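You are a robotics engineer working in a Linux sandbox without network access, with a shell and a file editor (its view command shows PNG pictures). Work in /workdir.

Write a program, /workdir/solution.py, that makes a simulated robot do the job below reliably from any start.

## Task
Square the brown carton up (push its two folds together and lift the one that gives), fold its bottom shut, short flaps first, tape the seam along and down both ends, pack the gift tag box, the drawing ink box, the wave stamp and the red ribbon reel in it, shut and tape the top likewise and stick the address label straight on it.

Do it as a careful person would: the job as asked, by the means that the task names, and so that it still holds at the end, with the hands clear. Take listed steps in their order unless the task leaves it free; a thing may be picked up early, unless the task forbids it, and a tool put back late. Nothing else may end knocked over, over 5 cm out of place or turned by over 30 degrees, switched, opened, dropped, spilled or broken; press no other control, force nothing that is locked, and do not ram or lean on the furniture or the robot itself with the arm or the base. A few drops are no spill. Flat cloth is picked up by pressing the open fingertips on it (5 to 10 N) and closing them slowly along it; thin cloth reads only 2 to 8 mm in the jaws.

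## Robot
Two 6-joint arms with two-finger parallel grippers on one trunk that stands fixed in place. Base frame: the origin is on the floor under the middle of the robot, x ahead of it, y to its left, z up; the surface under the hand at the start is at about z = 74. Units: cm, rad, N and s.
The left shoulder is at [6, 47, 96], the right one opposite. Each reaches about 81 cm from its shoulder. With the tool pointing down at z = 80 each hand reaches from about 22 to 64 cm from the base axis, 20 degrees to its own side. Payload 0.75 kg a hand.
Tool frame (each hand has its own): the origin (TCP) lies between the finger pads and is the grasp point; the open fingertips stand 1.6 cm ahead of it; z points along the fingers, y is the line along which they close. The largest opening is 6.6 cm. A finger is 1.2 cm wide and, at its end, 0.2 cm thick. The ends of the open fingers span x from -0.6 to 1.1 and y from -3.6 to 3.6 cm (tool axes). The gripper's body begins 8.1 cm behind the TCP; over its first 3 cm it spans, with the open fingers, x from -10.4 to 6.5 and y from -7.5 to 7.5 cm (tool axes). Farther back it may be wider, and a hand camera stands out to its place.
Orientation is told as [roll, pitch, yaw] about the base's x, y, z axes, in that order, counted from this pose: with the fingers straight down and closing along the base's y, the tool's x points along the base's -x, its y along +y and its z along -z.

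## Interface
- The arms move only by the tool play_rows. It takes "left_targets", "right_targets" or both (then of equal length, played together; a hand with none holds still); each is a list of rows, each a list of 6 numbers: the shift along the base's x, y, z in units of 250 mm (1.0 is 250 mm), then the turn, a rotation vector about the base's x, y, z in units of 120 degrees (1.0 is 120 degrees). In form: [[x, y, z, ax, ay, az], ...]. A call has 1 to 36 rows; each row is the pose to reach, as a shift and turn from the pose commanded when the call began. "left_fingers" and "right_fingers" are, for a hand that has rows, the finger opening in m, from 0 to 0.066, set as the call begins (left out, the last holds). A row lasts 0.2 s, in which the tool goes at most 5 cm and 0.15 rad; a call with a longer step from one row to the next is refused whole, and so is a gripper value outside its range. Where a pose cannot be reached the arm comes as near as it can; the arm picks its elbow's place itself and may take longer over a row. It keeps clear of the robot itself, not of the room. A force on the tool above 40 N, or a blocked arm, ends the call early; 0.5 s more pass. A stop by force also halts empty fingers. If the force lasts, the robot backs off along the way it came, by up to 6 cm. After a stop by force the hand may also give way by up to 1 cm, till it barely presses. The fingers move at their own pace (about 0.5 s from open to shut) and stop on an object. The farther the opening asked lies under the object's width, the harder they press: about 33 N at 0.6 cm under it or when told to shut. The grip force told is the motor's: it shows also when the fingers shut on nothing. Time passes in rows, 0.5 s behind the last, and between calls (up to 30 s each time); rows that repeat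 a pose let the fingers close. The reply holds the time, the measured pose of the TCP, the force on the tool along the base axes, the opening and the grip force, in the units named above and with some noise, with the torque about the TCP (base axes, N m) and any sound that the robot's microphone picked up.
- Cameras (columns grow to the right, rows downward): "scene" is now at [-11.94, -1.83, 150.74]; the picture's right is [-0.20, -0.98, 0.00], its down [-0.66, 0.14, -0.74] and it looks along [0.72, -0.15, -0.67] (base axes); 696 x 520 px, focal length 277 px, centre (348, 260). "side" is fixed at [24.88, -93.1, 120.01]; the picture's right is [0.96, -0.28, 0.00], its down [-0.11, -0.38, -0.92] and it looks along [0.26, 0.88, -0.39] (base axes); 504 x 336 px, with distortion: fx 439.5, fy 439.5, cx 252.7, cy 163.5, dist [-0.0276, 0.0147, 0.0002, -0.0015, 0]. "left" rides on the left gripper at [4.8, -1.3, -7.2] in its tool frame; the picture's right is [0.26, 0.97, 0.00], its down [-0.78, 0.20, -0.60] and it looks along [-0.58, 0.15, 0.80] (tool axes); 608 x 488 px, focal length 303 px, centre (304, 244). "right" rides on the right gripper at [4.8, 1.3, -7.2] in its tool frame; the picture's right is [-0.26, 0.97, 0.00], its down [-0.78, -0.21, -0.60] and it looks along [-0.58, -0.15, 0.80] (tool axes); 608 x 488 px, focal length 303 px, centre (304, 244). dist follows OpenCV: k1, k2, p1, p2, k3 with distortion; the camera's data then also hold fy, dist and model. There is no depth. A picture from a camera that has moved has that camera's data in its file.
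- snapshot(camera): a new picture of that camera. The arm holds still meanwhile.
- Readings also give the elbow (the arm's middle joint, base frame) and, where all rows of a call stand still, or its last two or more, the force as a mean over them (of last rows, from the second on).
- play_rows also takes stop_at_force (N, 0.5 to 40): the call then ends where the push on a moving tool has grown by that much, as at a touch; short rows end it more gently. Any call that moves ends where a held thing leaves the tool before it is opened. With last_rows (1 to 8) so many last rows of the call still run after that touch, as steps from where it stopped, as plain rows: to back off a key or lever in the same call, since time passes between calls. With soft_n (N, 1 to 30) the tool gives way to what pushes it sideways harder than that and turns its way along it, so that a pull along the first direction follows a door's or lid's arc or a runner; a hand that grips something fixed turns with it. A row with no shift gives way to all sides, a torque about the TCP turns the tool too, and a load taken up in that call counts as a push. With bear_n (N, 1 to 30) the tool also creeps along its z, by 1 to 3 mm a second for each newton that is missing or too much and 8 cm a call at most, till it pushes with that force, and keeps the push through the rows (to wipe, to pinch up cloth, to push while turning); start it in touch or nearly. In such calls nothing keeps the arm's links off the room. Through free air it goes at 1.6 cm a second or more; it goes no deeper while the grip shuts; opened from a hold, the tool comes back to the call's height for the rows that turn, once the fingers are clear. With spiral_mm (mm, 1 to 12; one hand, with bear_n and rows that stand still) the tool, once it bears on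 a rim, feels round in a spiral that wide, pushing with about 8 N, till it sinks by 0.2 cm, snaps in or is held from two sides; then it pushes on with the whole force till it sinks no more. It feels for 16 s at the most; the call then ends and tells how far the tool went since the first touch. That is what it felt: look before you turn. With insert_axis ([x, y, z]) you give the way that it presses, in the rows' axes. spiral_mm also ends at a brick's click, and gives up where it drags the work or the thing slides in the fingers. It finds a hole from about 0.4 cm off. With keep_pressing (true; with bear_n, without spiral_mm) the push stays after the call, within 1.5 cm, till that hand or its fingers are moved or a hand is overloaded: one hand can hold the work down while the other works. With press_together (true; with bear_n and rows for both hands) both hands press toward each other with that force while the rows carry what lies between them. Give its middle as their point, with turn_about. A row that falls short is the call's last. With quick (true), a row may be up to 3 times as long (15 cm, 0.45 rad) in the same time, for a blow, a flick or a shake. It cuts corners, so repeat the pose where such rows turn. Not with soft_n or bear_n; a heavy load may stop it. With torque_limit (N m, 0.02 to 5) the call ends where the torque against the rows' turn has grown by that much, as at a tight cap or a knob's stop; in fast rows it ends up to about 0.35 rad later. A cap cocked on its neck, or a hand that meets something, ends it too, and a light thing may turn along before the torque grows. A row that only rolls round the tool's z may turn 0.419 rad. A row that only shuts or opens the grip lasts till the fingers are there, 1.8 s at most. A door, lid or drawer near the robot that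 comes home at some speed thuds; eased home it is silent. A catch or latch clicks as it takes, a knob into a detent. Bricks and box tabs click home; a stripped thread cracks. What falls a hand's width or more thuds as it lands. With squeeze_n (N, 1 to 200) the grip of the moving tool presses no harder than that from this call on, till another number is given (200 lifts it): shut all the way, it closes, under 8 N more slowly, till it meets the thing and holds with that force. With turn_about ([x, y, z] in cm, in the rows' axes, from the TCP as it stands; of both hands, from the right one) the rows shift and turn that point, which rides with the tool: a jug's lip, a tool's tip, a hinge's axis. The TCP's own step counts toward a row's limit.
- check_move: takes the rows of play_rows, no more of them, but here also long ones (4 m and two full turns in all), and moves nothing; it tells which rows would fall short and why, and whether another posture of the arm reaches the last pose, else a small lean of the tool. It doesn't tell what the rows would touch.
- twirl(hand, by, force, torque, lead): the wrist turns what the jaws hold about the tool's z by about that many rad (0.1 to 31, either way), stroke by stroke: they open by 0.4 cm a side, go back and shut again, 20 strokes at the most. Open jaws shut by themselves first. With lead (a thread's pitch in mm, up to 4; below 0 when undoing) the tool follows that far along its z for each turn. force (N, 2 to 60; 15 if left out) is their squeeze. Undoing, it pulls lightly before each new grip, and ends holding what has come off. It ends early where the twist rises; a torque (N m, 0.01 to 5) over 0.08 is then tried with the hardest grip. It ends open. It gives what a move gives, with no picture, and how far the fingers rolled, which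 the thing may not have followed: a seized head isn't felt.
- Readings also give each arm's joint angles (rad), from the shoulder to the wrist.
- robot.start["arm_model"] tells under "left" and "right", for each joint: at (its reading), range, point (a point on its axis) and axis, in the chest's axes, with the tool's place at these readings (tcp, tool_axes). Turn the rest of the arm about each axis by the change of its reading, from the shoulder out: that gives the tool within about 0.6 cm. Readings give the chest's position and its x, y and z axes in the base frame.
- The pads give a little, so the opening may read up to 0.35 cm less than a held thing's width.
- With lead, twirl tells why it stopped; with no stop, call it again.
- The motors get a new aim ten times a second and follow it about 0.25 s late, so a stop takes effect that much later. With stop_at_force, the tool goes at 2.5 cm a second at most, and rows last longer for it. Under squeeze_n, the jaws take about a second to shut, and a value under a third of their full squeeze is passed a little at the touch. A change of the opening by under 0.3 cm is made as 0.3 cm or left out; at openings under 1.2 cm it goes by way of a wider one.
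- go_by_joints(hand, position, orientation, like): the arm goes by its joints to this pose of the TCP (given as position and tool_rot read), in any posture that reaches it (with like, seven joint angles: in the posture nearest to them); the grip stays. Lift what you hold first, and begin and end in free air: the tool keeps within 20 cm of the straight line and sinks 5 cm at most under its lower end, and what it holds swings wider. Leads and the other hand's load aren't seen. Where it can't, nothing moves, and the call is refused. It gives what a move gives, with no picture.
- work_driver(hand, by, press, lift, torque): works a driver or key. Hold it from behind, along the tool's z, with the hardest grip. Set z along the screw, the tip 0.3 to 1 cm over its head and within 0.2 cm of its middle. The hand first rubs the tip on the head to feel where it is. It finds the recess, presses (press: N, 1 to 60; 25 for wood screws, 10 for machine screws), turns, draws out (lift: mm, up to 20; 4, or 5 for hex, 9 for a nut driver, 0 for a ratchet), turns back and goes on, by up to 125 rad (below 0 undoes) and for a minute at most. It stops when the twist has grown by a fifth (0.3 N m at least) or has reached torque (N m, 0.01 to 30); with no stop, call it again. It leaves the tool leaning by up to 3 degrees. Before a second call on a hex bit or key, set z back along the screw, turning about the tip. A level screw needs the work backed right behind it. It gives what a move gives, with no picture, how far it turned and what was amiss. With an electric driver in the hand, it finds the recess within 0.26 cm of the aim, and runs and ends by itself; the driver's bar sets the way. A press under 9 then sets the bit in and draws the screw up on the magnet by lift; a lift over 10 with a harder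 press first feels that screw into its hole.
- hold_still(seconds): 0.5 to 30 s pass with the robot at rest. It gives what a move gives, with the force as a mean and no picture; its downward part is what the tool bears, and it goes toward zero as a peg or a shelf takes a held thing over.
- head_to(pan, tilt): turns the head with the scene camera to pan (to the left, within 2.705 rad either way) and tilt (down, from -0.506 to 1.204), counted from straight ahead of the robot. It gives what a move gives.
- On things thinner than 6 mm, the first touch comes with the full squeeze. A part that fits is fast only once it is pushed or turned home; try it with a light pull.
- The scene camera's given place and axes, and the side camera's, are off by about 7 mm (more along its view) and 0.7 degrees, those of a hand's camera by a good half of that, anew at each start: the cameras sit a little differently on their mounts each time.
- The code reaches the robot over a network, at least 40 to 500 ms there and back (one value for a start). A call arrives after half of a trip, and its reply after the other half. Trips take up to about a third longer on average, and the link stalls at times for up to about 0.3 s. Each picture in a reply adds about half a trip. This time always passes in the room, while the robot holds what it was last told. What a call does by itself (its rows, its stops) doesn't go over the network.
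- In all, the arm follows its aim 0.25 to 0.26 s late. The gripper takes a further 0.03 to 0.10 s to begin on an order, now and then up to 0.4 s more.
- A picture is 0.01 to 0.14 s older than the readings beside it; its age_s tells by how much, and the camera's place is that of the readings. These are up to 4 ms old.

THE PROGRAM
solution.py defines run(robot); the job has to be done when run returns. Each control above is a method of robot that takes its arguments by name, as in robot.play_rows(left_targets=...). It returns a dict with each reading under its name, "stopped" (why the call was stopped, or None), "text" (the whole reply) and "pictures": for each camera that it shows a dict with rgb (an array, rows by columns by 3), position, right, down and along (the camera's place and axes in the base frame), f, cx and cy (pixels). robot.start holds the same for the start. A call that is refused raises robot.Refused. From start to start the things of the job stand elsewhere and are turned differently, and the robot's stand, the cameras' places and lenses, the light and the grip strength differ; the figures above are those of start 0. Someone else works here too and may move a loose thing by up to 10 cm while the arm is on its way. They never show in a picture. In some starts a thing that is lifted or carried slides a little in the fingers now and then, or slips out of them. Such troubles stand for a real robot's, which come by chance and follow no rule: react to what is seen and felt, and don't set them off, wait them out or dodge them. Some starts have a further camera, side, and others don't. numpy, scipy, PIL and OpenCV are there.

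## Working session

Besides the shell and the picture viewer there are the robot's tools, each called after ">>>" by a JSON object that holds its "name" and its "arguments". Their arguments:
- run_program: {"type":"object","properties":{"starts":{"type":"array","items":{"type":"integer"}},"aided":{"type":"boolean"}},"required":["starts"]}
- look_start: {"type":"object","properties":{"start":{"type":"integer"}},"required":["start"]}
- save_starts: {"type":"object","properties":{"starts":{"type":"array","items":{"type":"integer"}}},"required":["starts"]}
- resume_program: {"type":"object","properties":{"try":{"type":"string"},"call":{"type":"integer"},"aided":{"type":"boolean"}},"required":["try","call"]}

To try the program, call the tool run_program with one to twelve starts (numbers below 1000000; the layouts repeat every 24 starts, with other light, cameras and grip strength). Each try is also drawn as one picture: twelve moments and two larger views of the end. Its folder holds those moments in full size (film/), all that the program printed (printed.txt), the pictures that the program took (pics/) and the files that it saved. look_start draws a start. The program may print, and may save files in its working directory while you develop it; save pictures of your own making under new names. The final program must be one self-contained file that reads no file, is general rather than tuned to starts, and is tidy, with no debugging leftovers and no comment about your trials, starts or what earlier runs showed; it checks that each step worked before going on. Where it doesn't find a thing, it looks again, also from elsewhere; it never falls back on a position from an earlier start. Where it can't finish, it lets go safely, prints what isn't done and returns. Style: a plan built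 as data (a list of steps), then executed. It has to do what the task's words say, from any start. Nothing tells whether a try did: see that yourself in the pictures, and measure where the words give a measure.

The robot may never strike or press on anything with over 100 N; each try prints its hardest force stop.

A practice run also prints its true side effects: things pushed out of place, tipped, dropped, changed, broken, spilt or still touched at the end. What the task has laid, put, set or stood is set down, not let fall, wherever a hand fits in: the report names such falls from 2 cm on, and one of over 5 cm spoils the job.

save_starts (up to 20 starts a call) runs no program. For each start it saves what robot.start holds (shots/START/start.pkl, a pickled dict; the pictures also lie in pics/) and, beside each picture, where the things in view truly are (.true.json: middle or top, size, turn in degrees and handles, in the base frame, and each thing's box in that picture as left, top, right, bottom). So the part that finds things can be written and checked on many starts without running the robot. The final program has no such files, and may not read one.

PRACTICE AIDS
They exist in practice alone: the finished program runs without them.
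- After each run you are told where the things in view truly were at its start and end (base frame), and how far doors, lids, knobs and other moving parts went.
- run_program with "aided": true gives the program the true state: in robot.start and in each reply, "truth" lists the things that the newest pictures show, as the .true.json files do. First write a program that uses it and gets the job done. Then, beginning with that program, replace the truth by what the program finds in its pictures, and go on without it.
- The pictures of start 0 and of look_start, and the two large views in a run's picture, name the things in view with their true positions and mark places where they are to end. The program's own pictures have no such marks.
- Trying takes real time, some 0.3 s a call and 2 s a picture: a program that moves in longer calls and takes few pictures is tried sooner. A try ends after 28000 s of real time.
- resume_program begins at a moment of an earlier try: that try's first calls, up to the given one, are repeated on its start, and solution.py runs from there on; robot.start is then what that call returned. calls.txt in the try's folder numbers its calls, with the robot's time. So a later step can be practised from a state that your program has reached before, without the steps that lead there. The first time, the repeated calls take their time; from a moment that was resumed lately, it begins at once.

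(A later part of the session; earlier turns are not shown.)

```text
truly, at the start (base frame, cm): brown carton middle [50.2, -20.8, 74.2], turned -112.0 degrees; gift tag box middle [40.3, 7.9, 75.5], turned -90.0 degrees; brown carton inside top [46.1, -19.2, 81.3], turned -112.0 degrees; drawing ink box middle [45.8, -5.1, 76.7], turned -5.0 degrees; wave stamp middle [62.5, -5.3, 75.3], turned -18.0 degrees; red ribbon reel middle [49.1, 6.2, 75.2], turned 113.0 degrees; address label middle [62.4, 7.8, 81.5], turned -85.0 degrees; brown carton back wall middle [45.1, -33.9, 75.1], turned to 178.0 degrees (shut 90.0, open 0.0); brown carton back top flap middle [53.1, -37.0, 75.1], turned to 0.0 degrees (shut 90.0, open 0.0); brown carton back bottom flap middle [37.1, -30.7, 75.1], turned to 0.0 degrees (shut 90.0, open 0.0); brown carton right bottom flap middle [36.3, -33.6, 74.4], turned to -0.0 degrees (shut 90.0, open 0.0); brown carton front top flap middle [58.3, -24.0, 74.2], turned to 0.0 degrees (shut 90.0, open 0.0); brown carton left wall middle [51.3, -18.0, 74.8], turned to 2.0 degrees (shut 90.0, open 0.0); brown carton front bottom flap middle [42.2, -17.7, 74.2], turned to 0.0 degrees (shut 90.0, open 0.0); brown carton left top flap middle [59.0, -21.1, 74.8], turned to 0.0 degrees (shut 90.0, open 0.0); brown carton left bottom flap middle [43.7, -15.0, 74.8], turned to 0.0 degrees (shut 90.0, open 0.0)
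truly, at the end (base frame, cm): brown carton middle [38.4, -16.7, 86.1], turned -28.0 degrees; gift tag box middle [48.8, -89.1, 75.5], turned 136.0 degrees; brown carton inside top [41.8, -10.4, 90.6], turned -28.0 degrees; drawing ink box middle [36.9, -90.2, 76.7], turned -144.0 degrees; wave stamp middle [57.6, -77.7, 75.3], turned -10.0 degrees; red ribbon reel middle [36.2, -78.1, 75.2], turned 56.0 degrees; address label middle [62.4, 7.8, 81.5], turned -85.0 degrees; blue tape gun middle [50.5, -61.4, 76.9], turned 1.0 degrees; brown carton left wall middle [33.1, -5.7, 86.1], turned to 87.3 degrees (shut 90.0, open 0.0); brown carton left bottom flap middle [36.2, -7.6, 90.9], turned to 88.6 degrees (shut 90.0, open 0.0); brown carton back bottom flap middle [44.5, -6.8, 93.5], turned to 50.8 degrees (shut 90.0, open 0.0); brown carton back wall middle [45.8, -4.4, 86.1], turned to 92.7 degrees (shut 90.0, open 0.0); brown carton front bottom flap middle [39.7, -14.3, 93.5], turned to 50.4 degrees (shut 90.0, open 0.0); brown carton left top flap middle [33.1, -5.7, 77.9], turned to 0.0 degrees (shut 90.0, open 0.0); brown carton right bottom flap middle [48.0, -13.6, 90.8], turned to 89.7 degrees (shut 90.0, open 0.0); brown carton back top flap middle [45.7, -4.4, 77.5], turned to 1.2 degrees (shut 90.0, open 0.0)
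truly, parts that move: brown carton back wall turns from 90 (shut) to 0 (open) degrees: 178 at the start, 45 to 178 on the way, 92.7 at the end; brown carton back top flap turns from 90 (shut) to 0 (open) degrees: 0 at the start, -0.1 to 3 on the way, 1.2 at the end; brown carton back bottom flap turns from 90 (shut) to 0 (open) degrees: 0 at the start, -1.4 to 90.3 on the way, 50.8 at the end; brown carton right bottom flap turns from 90 (shut) to 0 (open) degrees: -0 at the start, -0 to 155.3 on the way, 89.7 at the end; brown carton front top flap turns from 90 (shut) to 0 (open) degrees: 0 at the start, 0 to 4.9 on the way, 1.9 at the end; brown carton left wall turns from 90 (shut) to 0 (open) degrees: 2 at the start, 2 to 135 on the way, 87.3 at the end; brown carton front bottom flap turns from 90 (shut) to 0 (open) degrees: 0 at the start, -1.3 to 90.4 on the way, 50.4 at the end; brown carton left top flap turns from 90 (shut) to 0 (open) degrees: 0 at the start, 0 to 0 on the way, 0 at the end
Trouble in "tape the bottom": the right hand cannot reach [ 58. -53.  84.]
Trouble in "tape the bottom": the right hand cannot reach [ 62. -58.  84.]
Trouble in "tape the bottom": the right hand cannot reach [ 62. -58.  84.]
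Trouble in "tape the bottom": the right hand cannot reach [ 62. -58.  84.]
Trouble in "tape the bottom": the right hand cannot reach [ 62. -58.  84.]
Not done: tape the bottom; lay the tape gun aside; check the bottom tape; turn the carton over; spread its long flaps; pack the gift tag box; pack the drawing ink box; pack the wave stamp; pack the red ribbon reel; turn its ends to the hands; fold the short top flaps; fold the near long top flap; fold the far long top flap; tape the top; put the tape gun back; check the top tape; slide the carton away from the label feeder; take the address label; lay the label on the top; press the label down; check the label with the hands clear

start 1010: the program ran to its end; ended at 1365 s after 950 calls; force stops 0; side effects: none; picture: runs/096_start1010/film.png
truly, at the start (base frame, cm): brown carton middle [42.1, -20.0, 74.2], turned -64.0 degrees; gift tag box middle [40.9, -1.5, 75.5], turned 42.0 degrees; brown carton inside top [38.1, -22.0, 81.3], turned -64.0 degrees; drawing ink box middle [36.1, 8.6, 76.7], turned -2.0 degrees; wave stamp middle [63.5, -19.9, 75.3], turned -174.0 degrees; red ribbon reel middle [47.4, 8.0, 75.2], turned -93.0 degrees; address label middle [58.8, 2.6, 81.5], turned -83.0 degrees; brown carton back bottom flap middle [40.5, -36.4, 75.1], turned to 0.0 degrees (shut 90.0, open 0.0); brown carton right bottom flap middle [42.2, -38.9, 74.4], turned to -0.0 degrees (shut 90.0, open 0.0); brown carton back wall middle [48.3, -32.6, 75.1], turned to 178.0 degrees (shut 90.0, open 0.0); brown carton front bottom flap middle [34.3, -23.8, 74.2], turned to 0.0 degrees (shut 90.0, open 0.0); brown carton left bottom flap middle [33.4, -20.9, 74.8], turned to 0.0 degrees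 (shut 90.0, open 0.0); blue tape gun middle [48.3, -50.9, 76.9], turned 5.0 degrees; brown carton left wall middle [40.8, -17.3, 74.8], turned to 2.0 degrees (shut 90.0, open 0.0); brown carton left top flap middle [48.2, -13.7, 74.8], turned to 0.0 degrees (shut 90.0, open 0.0); brown carton back top flap middle [56.0, -28.8, 75.1], turned to 0.0 degrees (shut 90.0, open 0.0)
truly, at the end (base frame, cm): brown carton middle [46.0, -9.8, 79.2], turned -29.0 degrees; gift tag box middle [36.0, -13.5, 76.2], turned -117.0 degrees; brown carton inside top [42.5, -16.1, 74.8], turned -29.0 degrees; drawing ink box middle [44.6, -12.5, 77.1], turned -30.0 degrees; wave stamp middle [46.3, -21.2, 76.1], turned 59.0 degrees; red ribbon reel middle [41.1, -18.4, 75.5], turned 133.0 degrees; address label middle [43.7, -14.1, 84.5], turned -118.0 degrees; blue tape gun middle [48.6, -51.0, 76.9], turned 4.0 degrees; brown carton back top flap middle [41.0, -19.4, 84.3], turned to 89.9 degrees (shut 90.0, open 0.0); brown carton back wall middle [39.2, -22.5, 79.2], turned to 91.4 degrees (shut 90.0, open 0.0); brown carton right top flap middle [48.3, -19.5, 83.9], turned to 90.0 degrees (shut 90.0, open 0.0); brown carton right wall middle [51.5, -21.2, 79.2], turned to 88.6 degrees (shut 90.0, open 0.0); brown carton left top flap middle [36.9, -12.9, 83.9], turned to 90.0 degrees (shut 90.0, open 0.0); brown carton back bottom flap middle [41.0, -19.4, 74.2], turned to 90.0 degrees (shut 90.0, open 0.0); brown carton front top flap middle [44.2, -12.9, 84.3], turned to 90.3 degrees (shut 90.0, open 0.0)
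truly, parts that move: brown carton back bottom flap turns from 90 (shut) to 0 (open) degrees: 0 at the start, -1.4 to 90.4 on the way, 90 at the end; brown carton right bottom flap turns from 90 (shut) to 0 (open) degrees: -0 at the start, -0 to 152.7 on the way, 89.7 at the end; brown carton back wall turns from 90 (shut) to 0 (open) degrees: 178 at the start, 45 to 178 on the way, 91.4 at the end; brown carton front bottom flap turns from 90 (shut) to 0 (open) degrees: 0 at the start, -1.6 to 90.4 on the way, 90 at the end; brown carton left bottom flap turns from 90 (shut) to 0 (open) degrees: 0 at the start, 0 to 152.9 on the way, 89.7 at the end; brown carton left wall turns from 90 (shut) to 0 (open) degrees: 2 at the start, 2 to 135 on the way, 88.6 at the end; brown carton left top flap turns from 90 (shut) to 0 (open) degrees: 0 at the start, 0 to 149.9 on the way, 90 at the end; brown carton back top flap turns from 90 (shut) to 0 (open) degrees: 0 at the start, -54.5 to 90.4 on the way, 89.9 at the end
All steps are done.

start 1011: the program ran to its end; ended at 1600 s after 1094 calls; force stops 1, the hardest at 46 N; side effects: none; picture: runs/096_start1011/film.png
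truly, at the start (base frame, cm): brown carton middle [44.0, -13.2, 74.2], turned -66.0 degrees; gift tag box middle [34.9, 10.6, 75.5], turned -77.0 degrees; brown carton inside top [39.9, -15.0, 81.3], turned -66.0 degrees; drawing ink box middle [36.0, 21.9, 76.7], turned 27.0 degrees; wave stamp middle [53.1, 9.3, 75.3], turned -143.0 degrees; red ribbon reel middle [55.3, 19.8, 75.2], turned -104.0 degrees; address label middle [64.1, 14.3, 81.5], turned -85.0 degrees; brown carton left bottom flap middle [35.2, -13.8, 74.8], turned to 0.0 degrees (shut 90.0, open 0.0); brown carton front bottom flap middle [36.1, -16.7, 74.2], turned to 0.0 degrees (shut 90.0, open 0.0); label feeder middle [66.7, 14.5, 77.7], turned -85.0 degrees; brown carton left wall middle [42.8, -10.5, 74.8], turned to 2.0 degrees (shut 90.0, open 0.0); brown carton left top flap middle [50.3, -7.1, 74.8], turned to 0.0 degrees (shut 90.0, open 0.0); brown carton front top flap middle [51.9, -9.7, 74.2], turned to 0.0 degrees (shut 90.0, open 0.0); brown carton back bottom flap middle [41.7, -29.5, 75.1], turned to 0.0 degrees (shut 90.0, open 0.0); brown carton back wall middle [49.6, -26.0, 75.1], turned to 178.0 degrees (shut 90.0, open 0.0); brown carton right bottom flap middle [43.3, -32.1, 74.4], turned to -0.0 degrees (shut 90.0, open 0.0)
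truly, at the end (base frame, cm): brown carton middle [46.7, -10.2, 79.2], turned -31.0 degrees; gift tag box middle [37.8, -13.6, 76.2], turned 60.0 degrees; brown carton inside top [43.1, -16.4, 74.8], turned -31.0 degrees; drawing ink box middle [45.0, -12.6, 77.1], turned -31.0 degrees; wave stamp middle [45.4, -21.1, 76.1], turned -121.0 degrees; red ribbon reel middle [41.1, -18.9, 75.5], turned 51.0 degrees; address label middle [45.3, -14.1, 84.5], turned -121.0 degrees; blue tape gun middle [54.3, -46.7, 76.9], turned 22.0 degrees; brown carton back top flap middle [41.2, -19.5, 84.3], turned to 89.9 degrees (shut 90.0, open 0.0); brown carton back wall middle [39.4, -22.6, 79.2], turned to 90.1 degrees (shut 90.0, open 0.0); brown carton right top flap middle [48.7, -19.8, 83.9], turned to 90.0 degrees (shut 90.0, open 0.0); brown carton right wall middle [51.8, -21.6, 79.2], turned to 89.9 degrees (shut 90.0, open 0.0); brown carton left top flap middle [37.4, -13.0, 83.9], turned to 90.0 degrees (shut 90.0, open 0.0); brown carton back bottom flap middle [41.2, -19.5, 74.2], turned to 90.0 degrees (shut 90.0, open 0.0); brown carton front top flap middle [44.9, -13.3, 84.3], turned to 90.3 degrees (shut 90.0, open 0.0)
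truly, parts that move: brown carton left bottom flap turns from 90 (shut) to 0 (open) degrees: 0 at the start, 0 to 152.2 on the way, 89.7 at the end; brown carton front bottom flap turns from 90 (shut) to 0 (open) degrees: 0 at the start, 0 to 90.4 on the way, 90 at the end; brown carton left wall turns from 90 (shut) to 0 (open) degrees: 2 at the start, 2 to 135 on the way, 89.9 at the end; brown carton left top flap turns from 90 (shut) to 0 (open) degrees: 0 at the start, 0 to 150 on the way, 90 at the end; brown carton front top flap turns from 90 (shut) to 0 (open) degrees: 0 at the start, -65.1 to 90.4 on the way, 90.3 at the end; brown carton back bottom flap turns from 90 (shut) to 0 (open) degrees: 0 at the start, -1.4 to 90.4 on the way, 90 at the end; brown carton back wall turns from 90 (shut) to 0 (open) degrees: 178 at the start, 45 to 178 on the way, 90.1 at the end; brown carton right bottom flap turns from 90 (shut) to 0 (open) degrees: -0 at the start, -0 to 155 on the way, 89.7 at the end
Trouble in "turn the carton over": stopped in row 5 (right hand): the force on the tool passed its limit at 46 N (the readings are from after the stop); the commanded pose is now the measured one
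All steps are done.
```

```bash
cd /workdir; ls; ls runs | tail -14; ls runs/096_start1009; ls runs/096_start1009/pics | wc -l; cat runs/096_start1009/printed.txt | tail -30
```

```text
b.sh
dev
pics
runs
shots
solution.py
src
st.sh
start0
tf.sh
tl.sh
tmp
095_start142
095_start143
096_start1000
096_start1001
096_start1002
096_start1003
096_start1004
096_start1005
096_start1006
096_start1007
096_start1008
096_start1009
096_start1010
096_start1011
calls.txt
film
film.png
pics
printed.txt
solution.py
118
Trouble in "tape the bottom": the right hand cannot reach [ 58. -53.  84.]
Trouble in "tape the bottom": the right hand cannot reach [ 62. -58.  84.]
Trouble in "tape the bottom": the right hand cannot reach [ 62. -58.  84.]
Trouble in "tape the bottom": the right hand cannot reach [ 62. -58.  84.]
Trouble in "tape the bottom": the right hand cannot reach [ 62. -58.  84.]
Not done: tape the bottom; lay the tape gun aside; check the bottom tape; turn the carton over; spread its long flaps; pack the gift tag box; pack the drawing ink box; pack the wave stamp; pack the red ribbon reel; turn its ends to the hands; fold the short top flaps; fold the near long top flap; fold the far long top flap; tape the top; put the tape gun back; check the top tape; slide the carton away from the label feeder; take the address label; lay the label on the top; press the label down; check the label with the hands clear
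```

```bash
cd /workdir; cat src/f_handling.py
```

```text
# ---------------------------------------------------------------- taking and setting down

GUN_GRIP, GUN_CENTRE = vec(4.5, 0, -0.5), vec(9.4, 1.8, 0)
GUN_HULL = np.vstack([cuboid((-6.5, 24.7), (-4.4, 1), (-2.9, 2.9)), drum(12.6, 2.5, 5.3, (-2.9, 2.9), 8)])
GUN_WEIGHT = 4.4
GRASP_CHOICES = ({}, dict(tilts=(-8, 8, 30, 42, 47), beyonds=(-1.8, 1.8)),
                 dict(tilts=(0, 15, 30, 42, 47), askews=(-32, -24, -14, 14, 24, 32), beyonds=(-1.2, 0, 1.2)))
WORKING_GRIPS, CARRYING_GRIPS = ((42, 180), (47, 180), (36, 180)), ((42, 180), (15, 0), (5, 0))


def hand_points(width):
    fingers = [(x, side * y, TIP - d) for d in np.arange(0, 8.2, 1.35) for side in (1, -1)
               for x in (-0.35 - 0.15 * d, 0.85 + 0.25 * d) for y in (width / 2, width / 2 + 0.2 + 0.4 * d)]
    return np.vstack([fingers, cuboid((-2.2, 2.2), np.linspace(-8, 8, 7), (-7,)), cuboid((4, 6.5), (-3, 0, 3), (-7, -9))])


def flat_block(tube):
    return tube[:3] + level(tube[2] - 90) * 7, 12.3, 17.2, TABLE + 1


def obstacles(job, but=None):
    """Upright blocks around what stands on the table: (x, y, yaw), half length, half width, top."""
    blocks = [(goods.place[:3], *(vec(*goods.size[:2]) / 2 * (0.9 if goods.is_round else 1)), goods.place[3] + goods.size[2])
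              for goods in job.goods if goods is not but and goods.place is not None]
    blocks += [(job.label[:3], 5.7, 4.0, LABEL_HEIGHT + 0.4), (job.label[:3] + level(job.label[2]) * 3.1, 6.6, 6.1, LABEL_HEIGHT + 0.4)]
    if job.gun is not None and job.gun is not but:
        blocks.append((job.gun + level(job.gun[2]) * 9 + level(job.gun[2] + 90) * 1.7, 15.7, 6.2, TABLE + 5.8))
    if job.tube is not None:
        blocks.append(flat_block(job.tube))
    if job.box is not None:
        blocks.append((vec(*job.box.middle[:2], job.box.heading), LENGTH / 2 + 1, WIDTH / 2 + 2, job.floor - 2))
    return blocks


def clearance(points, blocks):
    least = 9.0
    for (x, y, yaw), half_length, half_width, top in blocks:
        local = (points - vec(x, y, top)) @ yawed(yaw)
        beyond = np.column_stack([abs(local[:, :2]) - (half_length, half_width), local[:, 2]])
        least = min(least, (np.linalg.norm(beyond.clip(0), axis=1) + beyond.max(1).clip(None, 0)).min())
    return least


@dataclass(frozen=True)
class Grasp:
    """askew: how far the hand is turned from the thing's length; beyond: how far beyond its middle the fingertips take it."""
    heading: float
    tilt: float
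    askew: float = 0.0
    beyond: float = 0.0

    def pose(self, goods, place):
        ahead = level(self.heading - self.askew) * self.beyond + level(self.heading) * goods.depth / 2 * tand(self.tilt)
        return tip_at(at_height(place, place[3] + goods.size[2] - goods.depth) + ahead, aim(self.heading, self.tilt))


def span(goods, askew):
    """How wide a thing is between fingers that stand askew to it."""
    return goods.size[1] / cosd(askew) + 1.3 * abs(tand(askew))


def opening_for(goods, askew=0):
    return min(WIDEST, span(goods, askew) + 1.9)


def merit(job, hand, goods, place, grasp):
    """How well a hand can come down around a thing; below 0 if it cannot."""
    pose = grasp.pose(goods, place)
    overhang = abs(grasp.beyond) + goods.size[1] / 2 * abs(tand(grasp.askew)) - goods.size[0] / 2
    room, joints = job.arms[hand].posture_for([shifted(pose, UP * 7), pose])
    if room < 0.04 or span(goods, grasp.askew) > WIDEST - 0.8 or overhang > -0.7:
        return -9.0
    points = pose[0] + hand_points(opening_for(goods, grasp.askew)) @ pose[1].T
    clear = min(clearance(points + UP * rise, obstacles(job, goods)) for rise in (0, 2.5, 5))
    awkward = abs(grasp.tilt - 20) * 0.004 + abs(grasp.askew) * 0.015 + abs(grasp.beyond) * 0.05
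    return min(clear - 0.2, 1.0) + min(room, 0.3) * (clear > 0.2) * (joints[4] > 0) - awkward


def best_grasp(job, hand, goods, place, tilts=(20, 8, 30, 42), askews=(0,), beyonds=(0,)):
    """(merit, grasp) of the best way to take a thing."""
    outward = heading_of(place[:3] - job.arms[hand].shoulder)
    grasps = [Grasp(wrap(place[2] + turn + askew), tilt, askew, beyond)
              for turn, tilt, askew, beyond in itertools.product(range(0, 360, goods.period), tilts, askews, beyonds)]
    return max(((merit(job, hand, goods, place, grasp) - abs(wrap(grasp.heading - outward)) * 0.001, grasp)
                for grasp in grasps if abs(wrap(grasp.heading - outward)) < 125), key=lambda option: option[0])


def without_carton(job, picture):
    """The picture with the carton left out, which is as brown as the stamp."""
    box = job.box
    picture.hide(tube_shape(job.tube) if box is None else box_shape(box.middle[2])(vec(*box.middle[:2], box.heading, box.skew, *box.folds)))
    return picture


def sightings(picture, goods, guesses):
    """(fit, lie) wherever a thing shows clearly near these guesses, whichever way up."""
    fits = [(fit_goods(picture, replace(goods, lie=lie), guess, 22), lie) for guess in guesses
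            for lie, (_, paints) in enumerate(goods.lies) if guess[3] == TABLE or not paints.startswith('card')]
    return [(fit, lie) for fit, lie in fits if fit.good and fit.edges > 0.65]


def search_goods(job, goods):
    """Look for a thing that is not where it was; it may have tumbled, also onto the flat carton.  False if it is not to be seen."""
    goods.place = None
    taken = obstacles(job)
    for picture in views(job):
        found = []
        if job.box is None:
            flat = flat_block(job.tube)
            found += [(fit, lie, ON_FLAT_CARTON) for fit, lie in sightings(picture, goods, [vec(*flat[0][:2], 0, ON_FLAT_CARTON)])
                      if clearance(at_height(fit.values, TABLE)[None], [flat]) < 0.5]
        found += [(fit, lie, TABLE) for fit, lie in sightings(without_carton(job, picture), goods, [vec(48, y, 0, TABLE) for y in (5, -25, -55, -85)])
                  if clearance(at_height(fit.values, TABLE - 2)[None], taken) > 0]
        log('search', goods.name, *[(lie, np.round(fit.values).tolist(), round(fit.edges * 100), round(fit.fill * 100)) for fit, lie, _ in found])
        if found:
            fit, goods.lie, ground = max(found, key=lambda option: option[0].edges + 0.3 * option[0].fill)
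            goods.place = np.append(fit.values[:3], ground)
            return True
    return False


def know_place(job, goods):
    if goods.place is None and not search_goods(job, goods):
        raise Trouble(f'the {goods.name} is not to be seen')


def look_closely(job, hand, goods):
    """Where the hand's camera sees a thing, or None; if it does not lie as was thought, the other ways are tried."""
    picture = without_carton(job, job.look(hand)) if goods.place[3] == TABLE else job.look(hand)
    for reach in (2, 13):
        fit = fit_goods(picture, goods, goods.place, reach)
        if fit.good and fit.edges > 0.75:
            return fit.values
    fits = [fit_goods(picture, replace(goods, lie=lie), goods.place, 13) for lie in range(len(goods.lies))]
    lie = max(range(len(fits)), key=lambda lie: fits[lie].good * (fits[lie].edges + 0.15 * (lie == goods.lie)))
    log('lies', goods.name, lie, [(round(fit.edges * 100), round(fit.fill * 100)) for fit in fits])
    if not fits[lie].good:
        return None
    goods.lie = lie
    return fits[lie].values


def close_in(job, hand, goods, grasp):
    """Bring the open fingers around a thing by the hand's camera; returns the grasp as it then is, or None if the thing is elsewhere."""
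    planned, lie, ground = goods.place, goods.lie, goods.place[3]
    for first in (True, False):
        place = None if first else find_goods(job.look(hand), goods, goods.place, 3)
        if place is None and (place := look_closely(job, hand, goods)) is None:
            log('lost', goods.name, first)
            goods.place = None
            return None
        goods.place = np.append(place[:3], ground)
        turn = 0 if goods.period == 15 else wrap(place[2] + grasp.askew - grasp.heading, goods.period)
        log(goods.name, hand, round(grasp.heading), grasp.tilt, grasp.askew, 'moved', place[:2] - planned[:2], round(turn), 'z', place[3] - 74, 'err', ti(goods.name) and place[:2] - ti(goods.name)[0][:2])
        if norm(place[:2] - planned[:2]) > 4 or abs(turn) > 12 or goods.lie != lie:
            return None
        grasp, place[3] = replace(grasp, heading=grasp.heading + turn), ground + np.clip(place[3] - ground, -0.4, 0.6)
        pose = grasp.pose(goods, place)
        job.move({hand: shifted(pose, UP * (goods.depth + 1.3))}, speed=8)
        job.settle(hand, within=0.15)
    return grasp if job.descend(hand, pose) else None


def pick(job, hand, goods, **choices):
    """Take a thing from the table; False if this hand does not get at it."""
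    arm = job.arms[hand]
    for _ in range(3):
        know_place(job, goods)
        worth, grasp = best_grasp(job, hand, goods, goods.place, **choices)
        if worth < -1:
            return False
        pose = grasp.pose(goods, goods.place)
        lookout = shifted(pose, UP * 9 - level(grasp.heading) * (6 - grasp.tilt / 10))
        job.travel({hand: [lookout, pose]}, job.floor, {hand: opening_for(goods, grasp.askew)})
        grasp = close_in(job, hand, goods, grasp)
        if grasp is None:
            continue
        job.grip(hand, 0, 6, squeeze_n=16)
        log('   width', arm.width)
        if not goods.size[1] - 0.65 < arm.width < span(goods, grasp.askew) + 0.35:
            raise Trouble(f'the {goods.name} is not rightly in the fingers ({arm.width} cm)')
        corners = goods.shape(vec(*goods.place[:2], grasp.heading - grasp.askew, goods.place[3]))[0][1]
        arm.load = (corners - arm.pose[0]) @ arm.pose[1]
        job.held[hand], goods.place = (goods, grasp), None
        job.missed.discard((OTHER[hand], goods))
        job.shift(hand, UP * 2.5, speed=6)
        return True
    job.missed.add((hand, goods))
    return False


def check_hold(job, hand):
    if job.arms[hand].width < job.held[hand][0].size[1] - 1:
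        raise Slipped(f'the {job.held[hand][0].name} has slipped')


def put(job, hand, place):
    """Set what a hand holds down on the table."""
    goods, grasp = job.held[hand]
    pose = replace(grasp, heading=place[2] + grasp.askew).pose(goods, place)
    job.travel({hand: [shifted(pose, UP * 2), pose]}, job.floor)
    check_hold(job, hand)
    job.settle(hand, within=0.4)
    job.move({hand: shifted(pose, -UP * 0.15)}, speed=4, hold=1)
    job.arms[hand].load, job.held[hand], goods.place = None, None, place
    job.grip(hand, opening_for(goods, grasp.askew), 3)
    job.shift(hand, UP * (goods.depth + 2), speed=8)


def room_for(job, goods, place):
    body = placed(cuboid(*(np.linspace(-size / 2, size / 2, 4) for size in goods.size[:2]), (-2,)), place, TABLE)
    return min(clearance(body, obstacles(job, goods)), body[:, 0].min() - job.edge)


def drag(job, ways, force):
    """Press with the fingertips at the first pose of each way and drag what is under them along it."""
    job.press({hand: way[0] for hand, way in ways.items()}, force)
    job.move({hand: way[1:] for hand, way in ways.items()}, speed=6, hold=2)
    job.move({hand: shifted(way[-1], UP * 2.5) for hand, way in ways.items()}, speed=8, push=dict.fromkeys(ways, NONE))


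def raking_way(goods, place, by, axes):
    """The fingertips on top of a thing, a little behind its middle so that it does not tip."""
    top = at_height(place, TABLE + goods.size[2] + 0.4) - unit(by) * 1.1 - unit(at_height(axes[:, 2], 0)) * 0.3
    return [tip_at(top + by * share, axes) for share in (0, 0.5, 1)]


def plan_rake(job, goods):
    """The hand, its axes and the shift that bring a thing best within reach."""
    place, options = goods.place, []
    for by in (level(heading) * distance for distance in (5, 8, 12) for heading in range(90, 271, 20)):
        target = place + np.append(by, 0)
        on_table = target[1] <= max(place[1], job.label[1] + 2)
        if not on_table or room_for(job, goods, target) < 0.5 or room_for(job, goods, (place + target) / 2) < -0.5:
            continue
        worth = max(best_grasp(job, hand, goods, target)[0] for hand in HANDS) + 0.5 * abs(unit(by) @ level(place[2]))
        for hand, tilt, turn in itertools.product(HANDS, (28, 38, 46), (0, -25, 25)):
            axes = aim(heading_of(place[:3] - job.arms[hand].shoulder) + turn, tilt)
            way = raking_way(goods, place, by, axes)
            clear = min(clearance(tcp + hand_points(0) @ axes.T, obstacles(job, goods)) for tcp, _ in way)
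            if clear > 0.3 and job.arms[hand].posture_for([shifted(way[0], UP * 6)] + way)[0] > 0.04:
                options.append((worth + min(clear, 1.5) * 0.3 - norm(by) * 0.01 - tilt * 0.003, hand, axes, by))
    if not options:
        raise Trouble(f'no hand can get at the {goods.name}')
    return max(options, key=lambda option: option[0])[1:]


def rake(job, goods):
    """Slide a thing that no hand can take to where one can."""
    hand, axes, by = plan_rake(job, goods)
    planned = goods.place
    way = raking_way(goods, planned, by, axes)
    job.park(OTHER[hand])
    job.travel({hand: [shifted(way[0], UP * 7 - unit(at_height(axes[:, 2], 0)) * 3)] + way}, job.floor, {hand: 5})
    job.settle(hand)
    place = look_closely(job, hand, goods)
    log('rake', goods.name, hand, planned, place, by, ti(goods.name))
    goods.place = None if place is None else np.append(place[:3], TABLE)
    if place is None or norm(place[:2] - planned[:2]) > 4:
        return
    way = raking_way(goods, place, by, axes)
    job.move({hand: shifted(way[0], UP * 2)}, speed=8, fingers={hand: 0})
    job.settle(hand)
    drag(job, {hand: way}, 5)
    goods.place[:2] += by[:2]


def free_place(job, hand, spots):
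    """Of these spots, the first one with room for what a hand holds and where the right hand can take it again."""
    goods, grasp = job.held[hand]
    options = []
    for rank, (x, y) in enumerate(spots):
        outward = heading_of(vec(x, y, 0) - job.arms[hand].shoulder)
        for turn in (0, -35, 35):
            place = vec(x, y, outward + turn, TABLE)
            worth = min(room_for(job, goods, place) - 0.5, merit(job, hand, goods, place, replace(grasp, heading=place[2] + grasp.askew)))
            if worth > 0 and hand == 'left':
                worth = min(worth, best_grasp(job, 'right', goods, place, (20, 30))[0])
            if worth > 0.9:
                return place
            options.append((worth, -rank, turn, place))
    worth, _, _, place = max(options, key=lambda option: option[:3])
    if worth < -0.5:
        raise Trouble(f'there is no room for the {goods.name}')
    return place


def is_aside(goods):
    return goods.place is not None and goods.place[1] < -66


def shelf_spots(job):
    return [(job.edge + x, y) for x, y in ((7, -90), (19, -89), (7, -78), (19, -77), (8, -100), (28, -78))]


def set_down(job, hand):
    """The right hand sets what it holds aside; the left one sets it in the middle, for the right one to take."""
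    middle = [(job.edge + x, y) for y in (1, 4, -2, 12) for x in (8, 12, 5, 16, 20)]
    put(job, hand, free_place(job, hand, middle if hand == 'left' else shelf_spots(job)))


def move_one(job, hands, waiting):
    """Move the one of these goods that is best to take; False if none of the hands can take any."""
    for choices in GRASP_CHOICES if 'left' in hands else GRASP_CHOICES[:1]:
        options = [(best_grasp(job, hand, goods, goods.place, **choices)[0] - 2 * ((hand, goods) in job.missed), hand, goods)
                   for hand in hands for goods in waiting]
        worth, hand, goods = max(options, key=lambda o: o[0] + 2 * (o[1] == 'right' and o[0] > 0.3))
        if worth > 0.3:
            job.park(OTHER[hand])
            if pick(job, hand, goods, **choices):
                set_down(job, hand)
            return True
    if 'left' in hands:
        job.missed.clear()
        rake(job, goods)
    return 'left' in hands


def move_aside(job, hands):
    """Carry the goods out of the carton's way to the right."""
    for _ in range(16):
        for goods in job.goods:
            know_place(job, goods)
        waiting = [goods for goods in job.goods if not is_aside(goods)]
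        if not waiting or not move_one(job, hands, waiting):
            return
    raise Trouble('the goods are still in the way')


def gun_way(place, grip):
    """From above the lying gun down to its handle.  grip: the hand's tilt and roll."""
    pose = at_height(place, GUN_MIDDLE) + yawed(place[2]) @ GUN_GRIP, aim(place[2], *grip)
    return [shifted(pose, UP * 8), pose]


def easiest(arm, ways, enough=0.12):
    """The key of the first way that leaves the joints room enough, else of the one that leaves most."""
    return max(ways, key=lambda key: min(arm.posture_for([shifted(ways[key][0], UP * 3)] + ways[key])[0], enough))


def grip_for_gun(job, grips, room):
    """The easiest of those grips in which the hand stays clear of the things around the gun."""
    ways, blocks = {grip: gun_way(job.gun, grip) for grip in grips}, obstacles(job, job.gun)
    hand = np.vstack([hand_points(5.5), HAND_HULL, cuboid((-7, -3.5), (-2.5, 2.5), (-9, -13.5))])
    clear = {grip: way for grip, way in ways.items() if clearance(way[1][0] + hand @ way[1][1].T, blocks) > 1}
    return easiest(job.right, clear or ways, room)


def take_gun(job, grips=WORKING_GRIPS, room=0.12):
    arm = job.right
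    if arm.load is not None:
        return
    for _ in range(4):
        planned, grip = job.gun, grip_for_gun(job, grips, room)
        job.travel({'right': gun_way(planned, grip)}, job.floor, {'right': 5.5})
        job.gun = find_gun(job.look('right'), planned, 12)
        log('gun', grip, planned, job.gun)
        if job.gun is None:
            job.gun = next((found for picture in views(job) if (found := find_gun(picture, planned, 16)) is not None), planned)
        elif norm(job.gun[:2] - planned[:2]) < 3.5 and abs(job.gun[2] - planned[2]) < 8:
            break
    else:
        raise Trouble('the tape gun is not to be found')
    pose = gun_way(job.gun, grip)[1]
    job.move({'right': shifted(pose, UP * 3.5)}, speed=10)
    job.settle('right')
    job.move({'right': pose}, speed=6, hold=1)
    job.grip('right', 0, 5, squeeze_n=200)
    if not 1.6 < arm.width < 3.0:
        raise Trouble(f'the tape gun is not rightly in the fingers ({arm.width} cm)')
    if job.gun_home is None:
        job.gun_home = job.gun
    arm.load, job.gun, job.gun_grip = (GUN_HULL - GUN_GRIP) @ aim(0, *grip), None, grip
    job.gun_hold = vec(4.7, 0, 0), aim(0, grip[0] + 4, grip[1])
    job.shift('right', UP * 4, speed=6, push={'right': UP * GUN_WEIGHT})


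def lay_gun(job, place):
    """Lay the gun down at a place; turned a little about its middle, if the wrist would have to pass its dead point."""
    places = {turn: place + (yawed(place[2]) - yawed(place[2] + turn)) @ GUN_CENTRE + UP * turn for turn in (0, 5, 10, -5, 15, -10, 20, -15, -20)}
    place = places[easiest(job.right, {turn: gun_way(turned, job.gun_grip) for turn, turned in places.items()})]
    pose = gun_way(place, job.gun_grip)[1]
    job.travel({'right': [shifted(pose, UP * 5), pose]}, job.floor + 1.5, push={'right': UP * GUN_WEIGHT})
    job.move({'right': shifted(pose, UP * 0.6)}, speed=4, push={'right': NONE}, hold=1)
    job.right.load, job.gun = None, place
    job.grip('right', 5.5)
    job.shift('right', UP * 6 - level(place[2]) * job.gun_grip[0] / 20, speed=8)


def gun_park(job):
    return vec(job.edge + 12, -63, 0)


def park_gun(job):
    take_gun(job, CARRYING_GRIPS, 0.2)
    lay_gun(job, gun_park(job))


def return_gun(job):
    take_gun(job)
    lay_gun(job, job.gun_home)
```

View /workdir/runs/096_start1009/film.png

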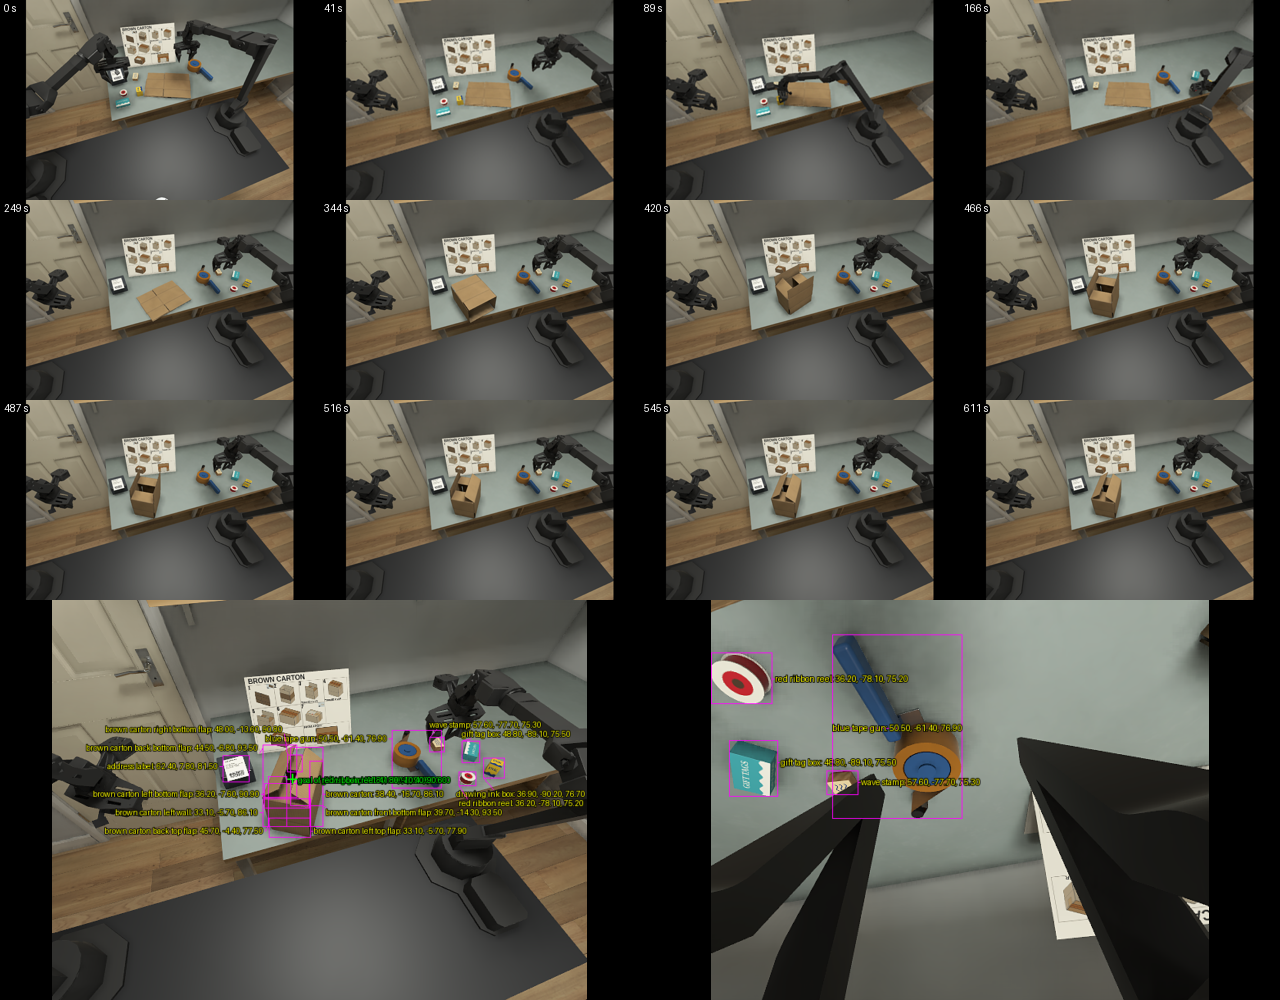

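```bash
cd /workdir; cat src/d_things.py; ls runs/096_start1009/pics | tail -30; tail -30 runs/096_start1009/calls.txt | cut -c1-220
```

```text
# ---------------------------------------------------------------- the things of the job

LENGTH, WIDTH, BOARD, FLAP = 20.0, 14.0, 0.35, 7.05
LONG_HINGE, SHORT_HINGE = 5.07, 4.68
LABEL_HEIGHT, ON_FLAT_CARTON = 81.5, TABLE + 1.1


@dataclass(eq=False)
class Goods:
    """A thing to pack.  lies: (length, width, height) and paints for each way that it can lie, the usual one first.
    place: x, y, heading of its length and height of its foot, or None while it is not known to be on the table."""
    name: str
    lies: tuple
    is_round: bool = False
    lie: int = 0
    place: np.ndarray = None

    @property
    def size(self):
        return self.lies[self.lie][0]

    @property
    def period(self):
        """The least turn after which it looks the same."""
        return 180 if self.size[0] != self.size[1] else 15 if self.is_round else 90

    @property
    def depth(self):
        """How far below its top the fingertips take it."""
        return min(2.4, self.size[2] * 0.64)

    def shape(self, values):
        """Parameters: the place."""
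        a, b, c = self.size
        if not self.is_round:
            body = cuboid((-a / 2, a / 2), (-b / 2, b / 2), (0, c))
        else:
            body = drum(0, 0, a / 2, (0, c)) if a == b else drum(0, c / 2, a / 2, (-b / 2, b / 2))[:, [0, 2, 1]]
        return [(self.lies[self.lie][1], placed(body, values, values[3]))]

    def shape_on_card(self, values):
        """What shows of it against card: only the top face, if its sides are as brown."""
        [(paints, body)] = self.shape(values)
        return [(paints.split()[0], body[body[:, 2] > values[3] + 1])] if 'card' in paints else [(paints, body)]


GOODS = (Goods('gift tag box', (((9.0, 5.2, 3.0), 'teal white'), ((9.0, 3.0, 5.2), 'teal white'), ((5.2, 3.0, 9.0), 'teal white'))),
         Goods('drawing ink box', (((4.2, 4.2, 5.5), 'yellow navy'), ((5.5, 4.2, 4.2), 'yellow navy'))),
         Goods('wave stamp', (((6.4, 4.0, 2.7), 'cream card'), ((6.4, 2.7, 4.0), 'card rubber cream'), ((4.0, 2.7, 6.4), 'card rubber cream'),
                              ((6.4, 4.0, 2.7), 'rubber card cream'))),
         Goods('red ribbon reel', (((5.2, 5.2, 2.4), 'red white'), ((5.2, 2.4, 5.2), 'red white')), is_round=True))


def placed(points, values, z=0.0):
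    return points @ yawed(values[2]).T + vec(values[0], values[1], z)


def label_shape(values):
    """Parameters: x, y, heading of the long side, height."""
    return [('white', placed(cuboid((-5.7, 5.7), (-3.8, 3.8), (0,)), values, values[3]))]


GUN_PARTS = [('blue', cuboid((-6.55, 6.55), (-1.05, 1.05), (-1.4, 1.4))), ('tape blue', drum(12.45, 2.7, 5.3, (-2.5, 2.5))),
             ('blue navy', drum(12.45, 2.7, 3.6, (2.5,)))]
GUN_MIDDLE = TABLE + 2.9


def gun_shape(values):
    """The tape gun on its side.  Parameters: x, y, heading and height of the handle."""
    return [(names, placed(part, values, values[3])) for names, part in GUN_PARTS]


FINGERTIP = np.vstack([cuboid((-0.3, 0.85), (0, 0.2), (TIP,)), cuboid((-0.65, 1.55), (0, 1.26), (-1.5,))])


def fingertip_parts(pose, width):
    return [('robot', pose[0] + ((FINGERTIP + vec(0, width / 2, 0)) * (1, side, 1)) @ pose[1].T) for side in (1, -1)]


def panel(a, b, across, outward):
    return np.array([p + q + r for p in (a, b) for q in (NONE, across) for r in (NONE, outward * BOARD)])


def tube_shape(values):
    """The carton on its side.  Parameters: x, y of the lower wall, heading of the flaps, angle of the side walls, height."""
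    lean = vec(0, -cosd(values[3]), sind(values[3])) * WIDTH + UP * 0.1
    left, right = vec(0, LENGTH / 2, BOARD), vec(0, -LENGTH / 2, BOARD)
    outward = np.cross(lean, vec(1, 0, 0)) / WIDTH
    walls = [(left, right, -UP, LONG_HINGE), (left + lean, right + lean, UP, LONG_HINGE),
             (left, left + lean, outward, SHORT_HINGE), (right, right + lean, -outward, SHORT_HINGE)]
    return [('card', placed(panel(a - vec(hinge + FLAP, 0, 0), b - vec(hinge + FLAP, 0, 0), vec(2 * (hinge + FLAP), 0, 0), n), values, values[4]))
            for a, b, n, hinge in walls]


def box_shape(middle_height):
    """The standing carton.  Parameters: x, y, heading of its length, skew, then how far the upper flaps
    are folded in: left and right long flap, front and back short flap."""
    def shape(values):
        along, across = vec(1, 0, 0), vec(sind(values[3]), cosd(values[3]), 0)
        sides = [(across * sign * WIDTH / 2, along * LENGTH, vec(0, sign, 0), LONG_HINGE) for sign in (1, -1)]
        sides += [(along * sign * LENGTH / 2, across * WIDTH, np.cross(across, UP) * sign, SHORT_HINGE) for sign in (1, -1)]
        parts = [panel(-along * LENGTH / 2 - across * WIDTH / 2, along * LENGTH / 2 - across * WIDTH / 2, across * WIDTH, UP)
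                 + UP * (TABLE - middle_height)] if middle_height < TABLE + FLAP else []
        for (middle, span, outward, hinge), fold in zip(sides, values[4:8]):
            a, b = middle - span / 2 + UP * hinge, middle + span / 2 + UP * hinge
            parts.append(panel(a, b, UP * (TABLE - middle_height - hinge), outward))
            parts.append(panel(a, b, (UP * cosd(fold) - outward * sind(fold)) * FLAP, outward * cosd(fold) + UP * sind(fold)))
        return [('card', placed(part, values, middle_height)) for part in parts]
    return shape
340_scene.json
340_scene.png
353_scene.json
353_scene.png
354_scene.json
354_scene.png
355_scene.json
355_scene.png
356_scene.json
356_scene.png
357_scene.json
357_scene.png
363_scene.json
363_scene.png
375_scene.json
375_scene.png
376_scene.json
376_scene.png
377_scene.json
377_scene.png
380_right.json
380_right.png
385_right.json
385_right.png
389_right.json
389_right.png
398_right.json
398_right.png
401_scene.json
401_scene.png
350 567.9 s play_rows
351 568.0 s snapshot
352 570.0 s play_rows
353 572.2 s play_rows
354 573.9 s play_rows
355 574.1 s snapshot
356 576.1 s play_rows
357 577.6 s play_rows
358 578.7 s play_rows
359 579.6 s go_by_joints
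360 580.6 s go_by_joints
361 587.5 s play_rows
362 589.4 s play_rows
363 589.6 s snapshot
364 591.5 s play_rows
365 596.0 s play_rows
366 596.2 s snapshot
367 598.0 s play_rows
368 599.0 s go_by_joints
369 599.9 s go_by_joints
370 601.4 s play_rows
371 602.3 s go_by_joints
372 603.3 s go_by_joints
373 604.8 s play_rows
374 605.7 s go_by_joints
375 606.7 s go_by_joints
376 608.2 s play_rows
377 609.1 s go_by_joints
378 610.0 s go_by_joints
379 611.1 s play_rows
```

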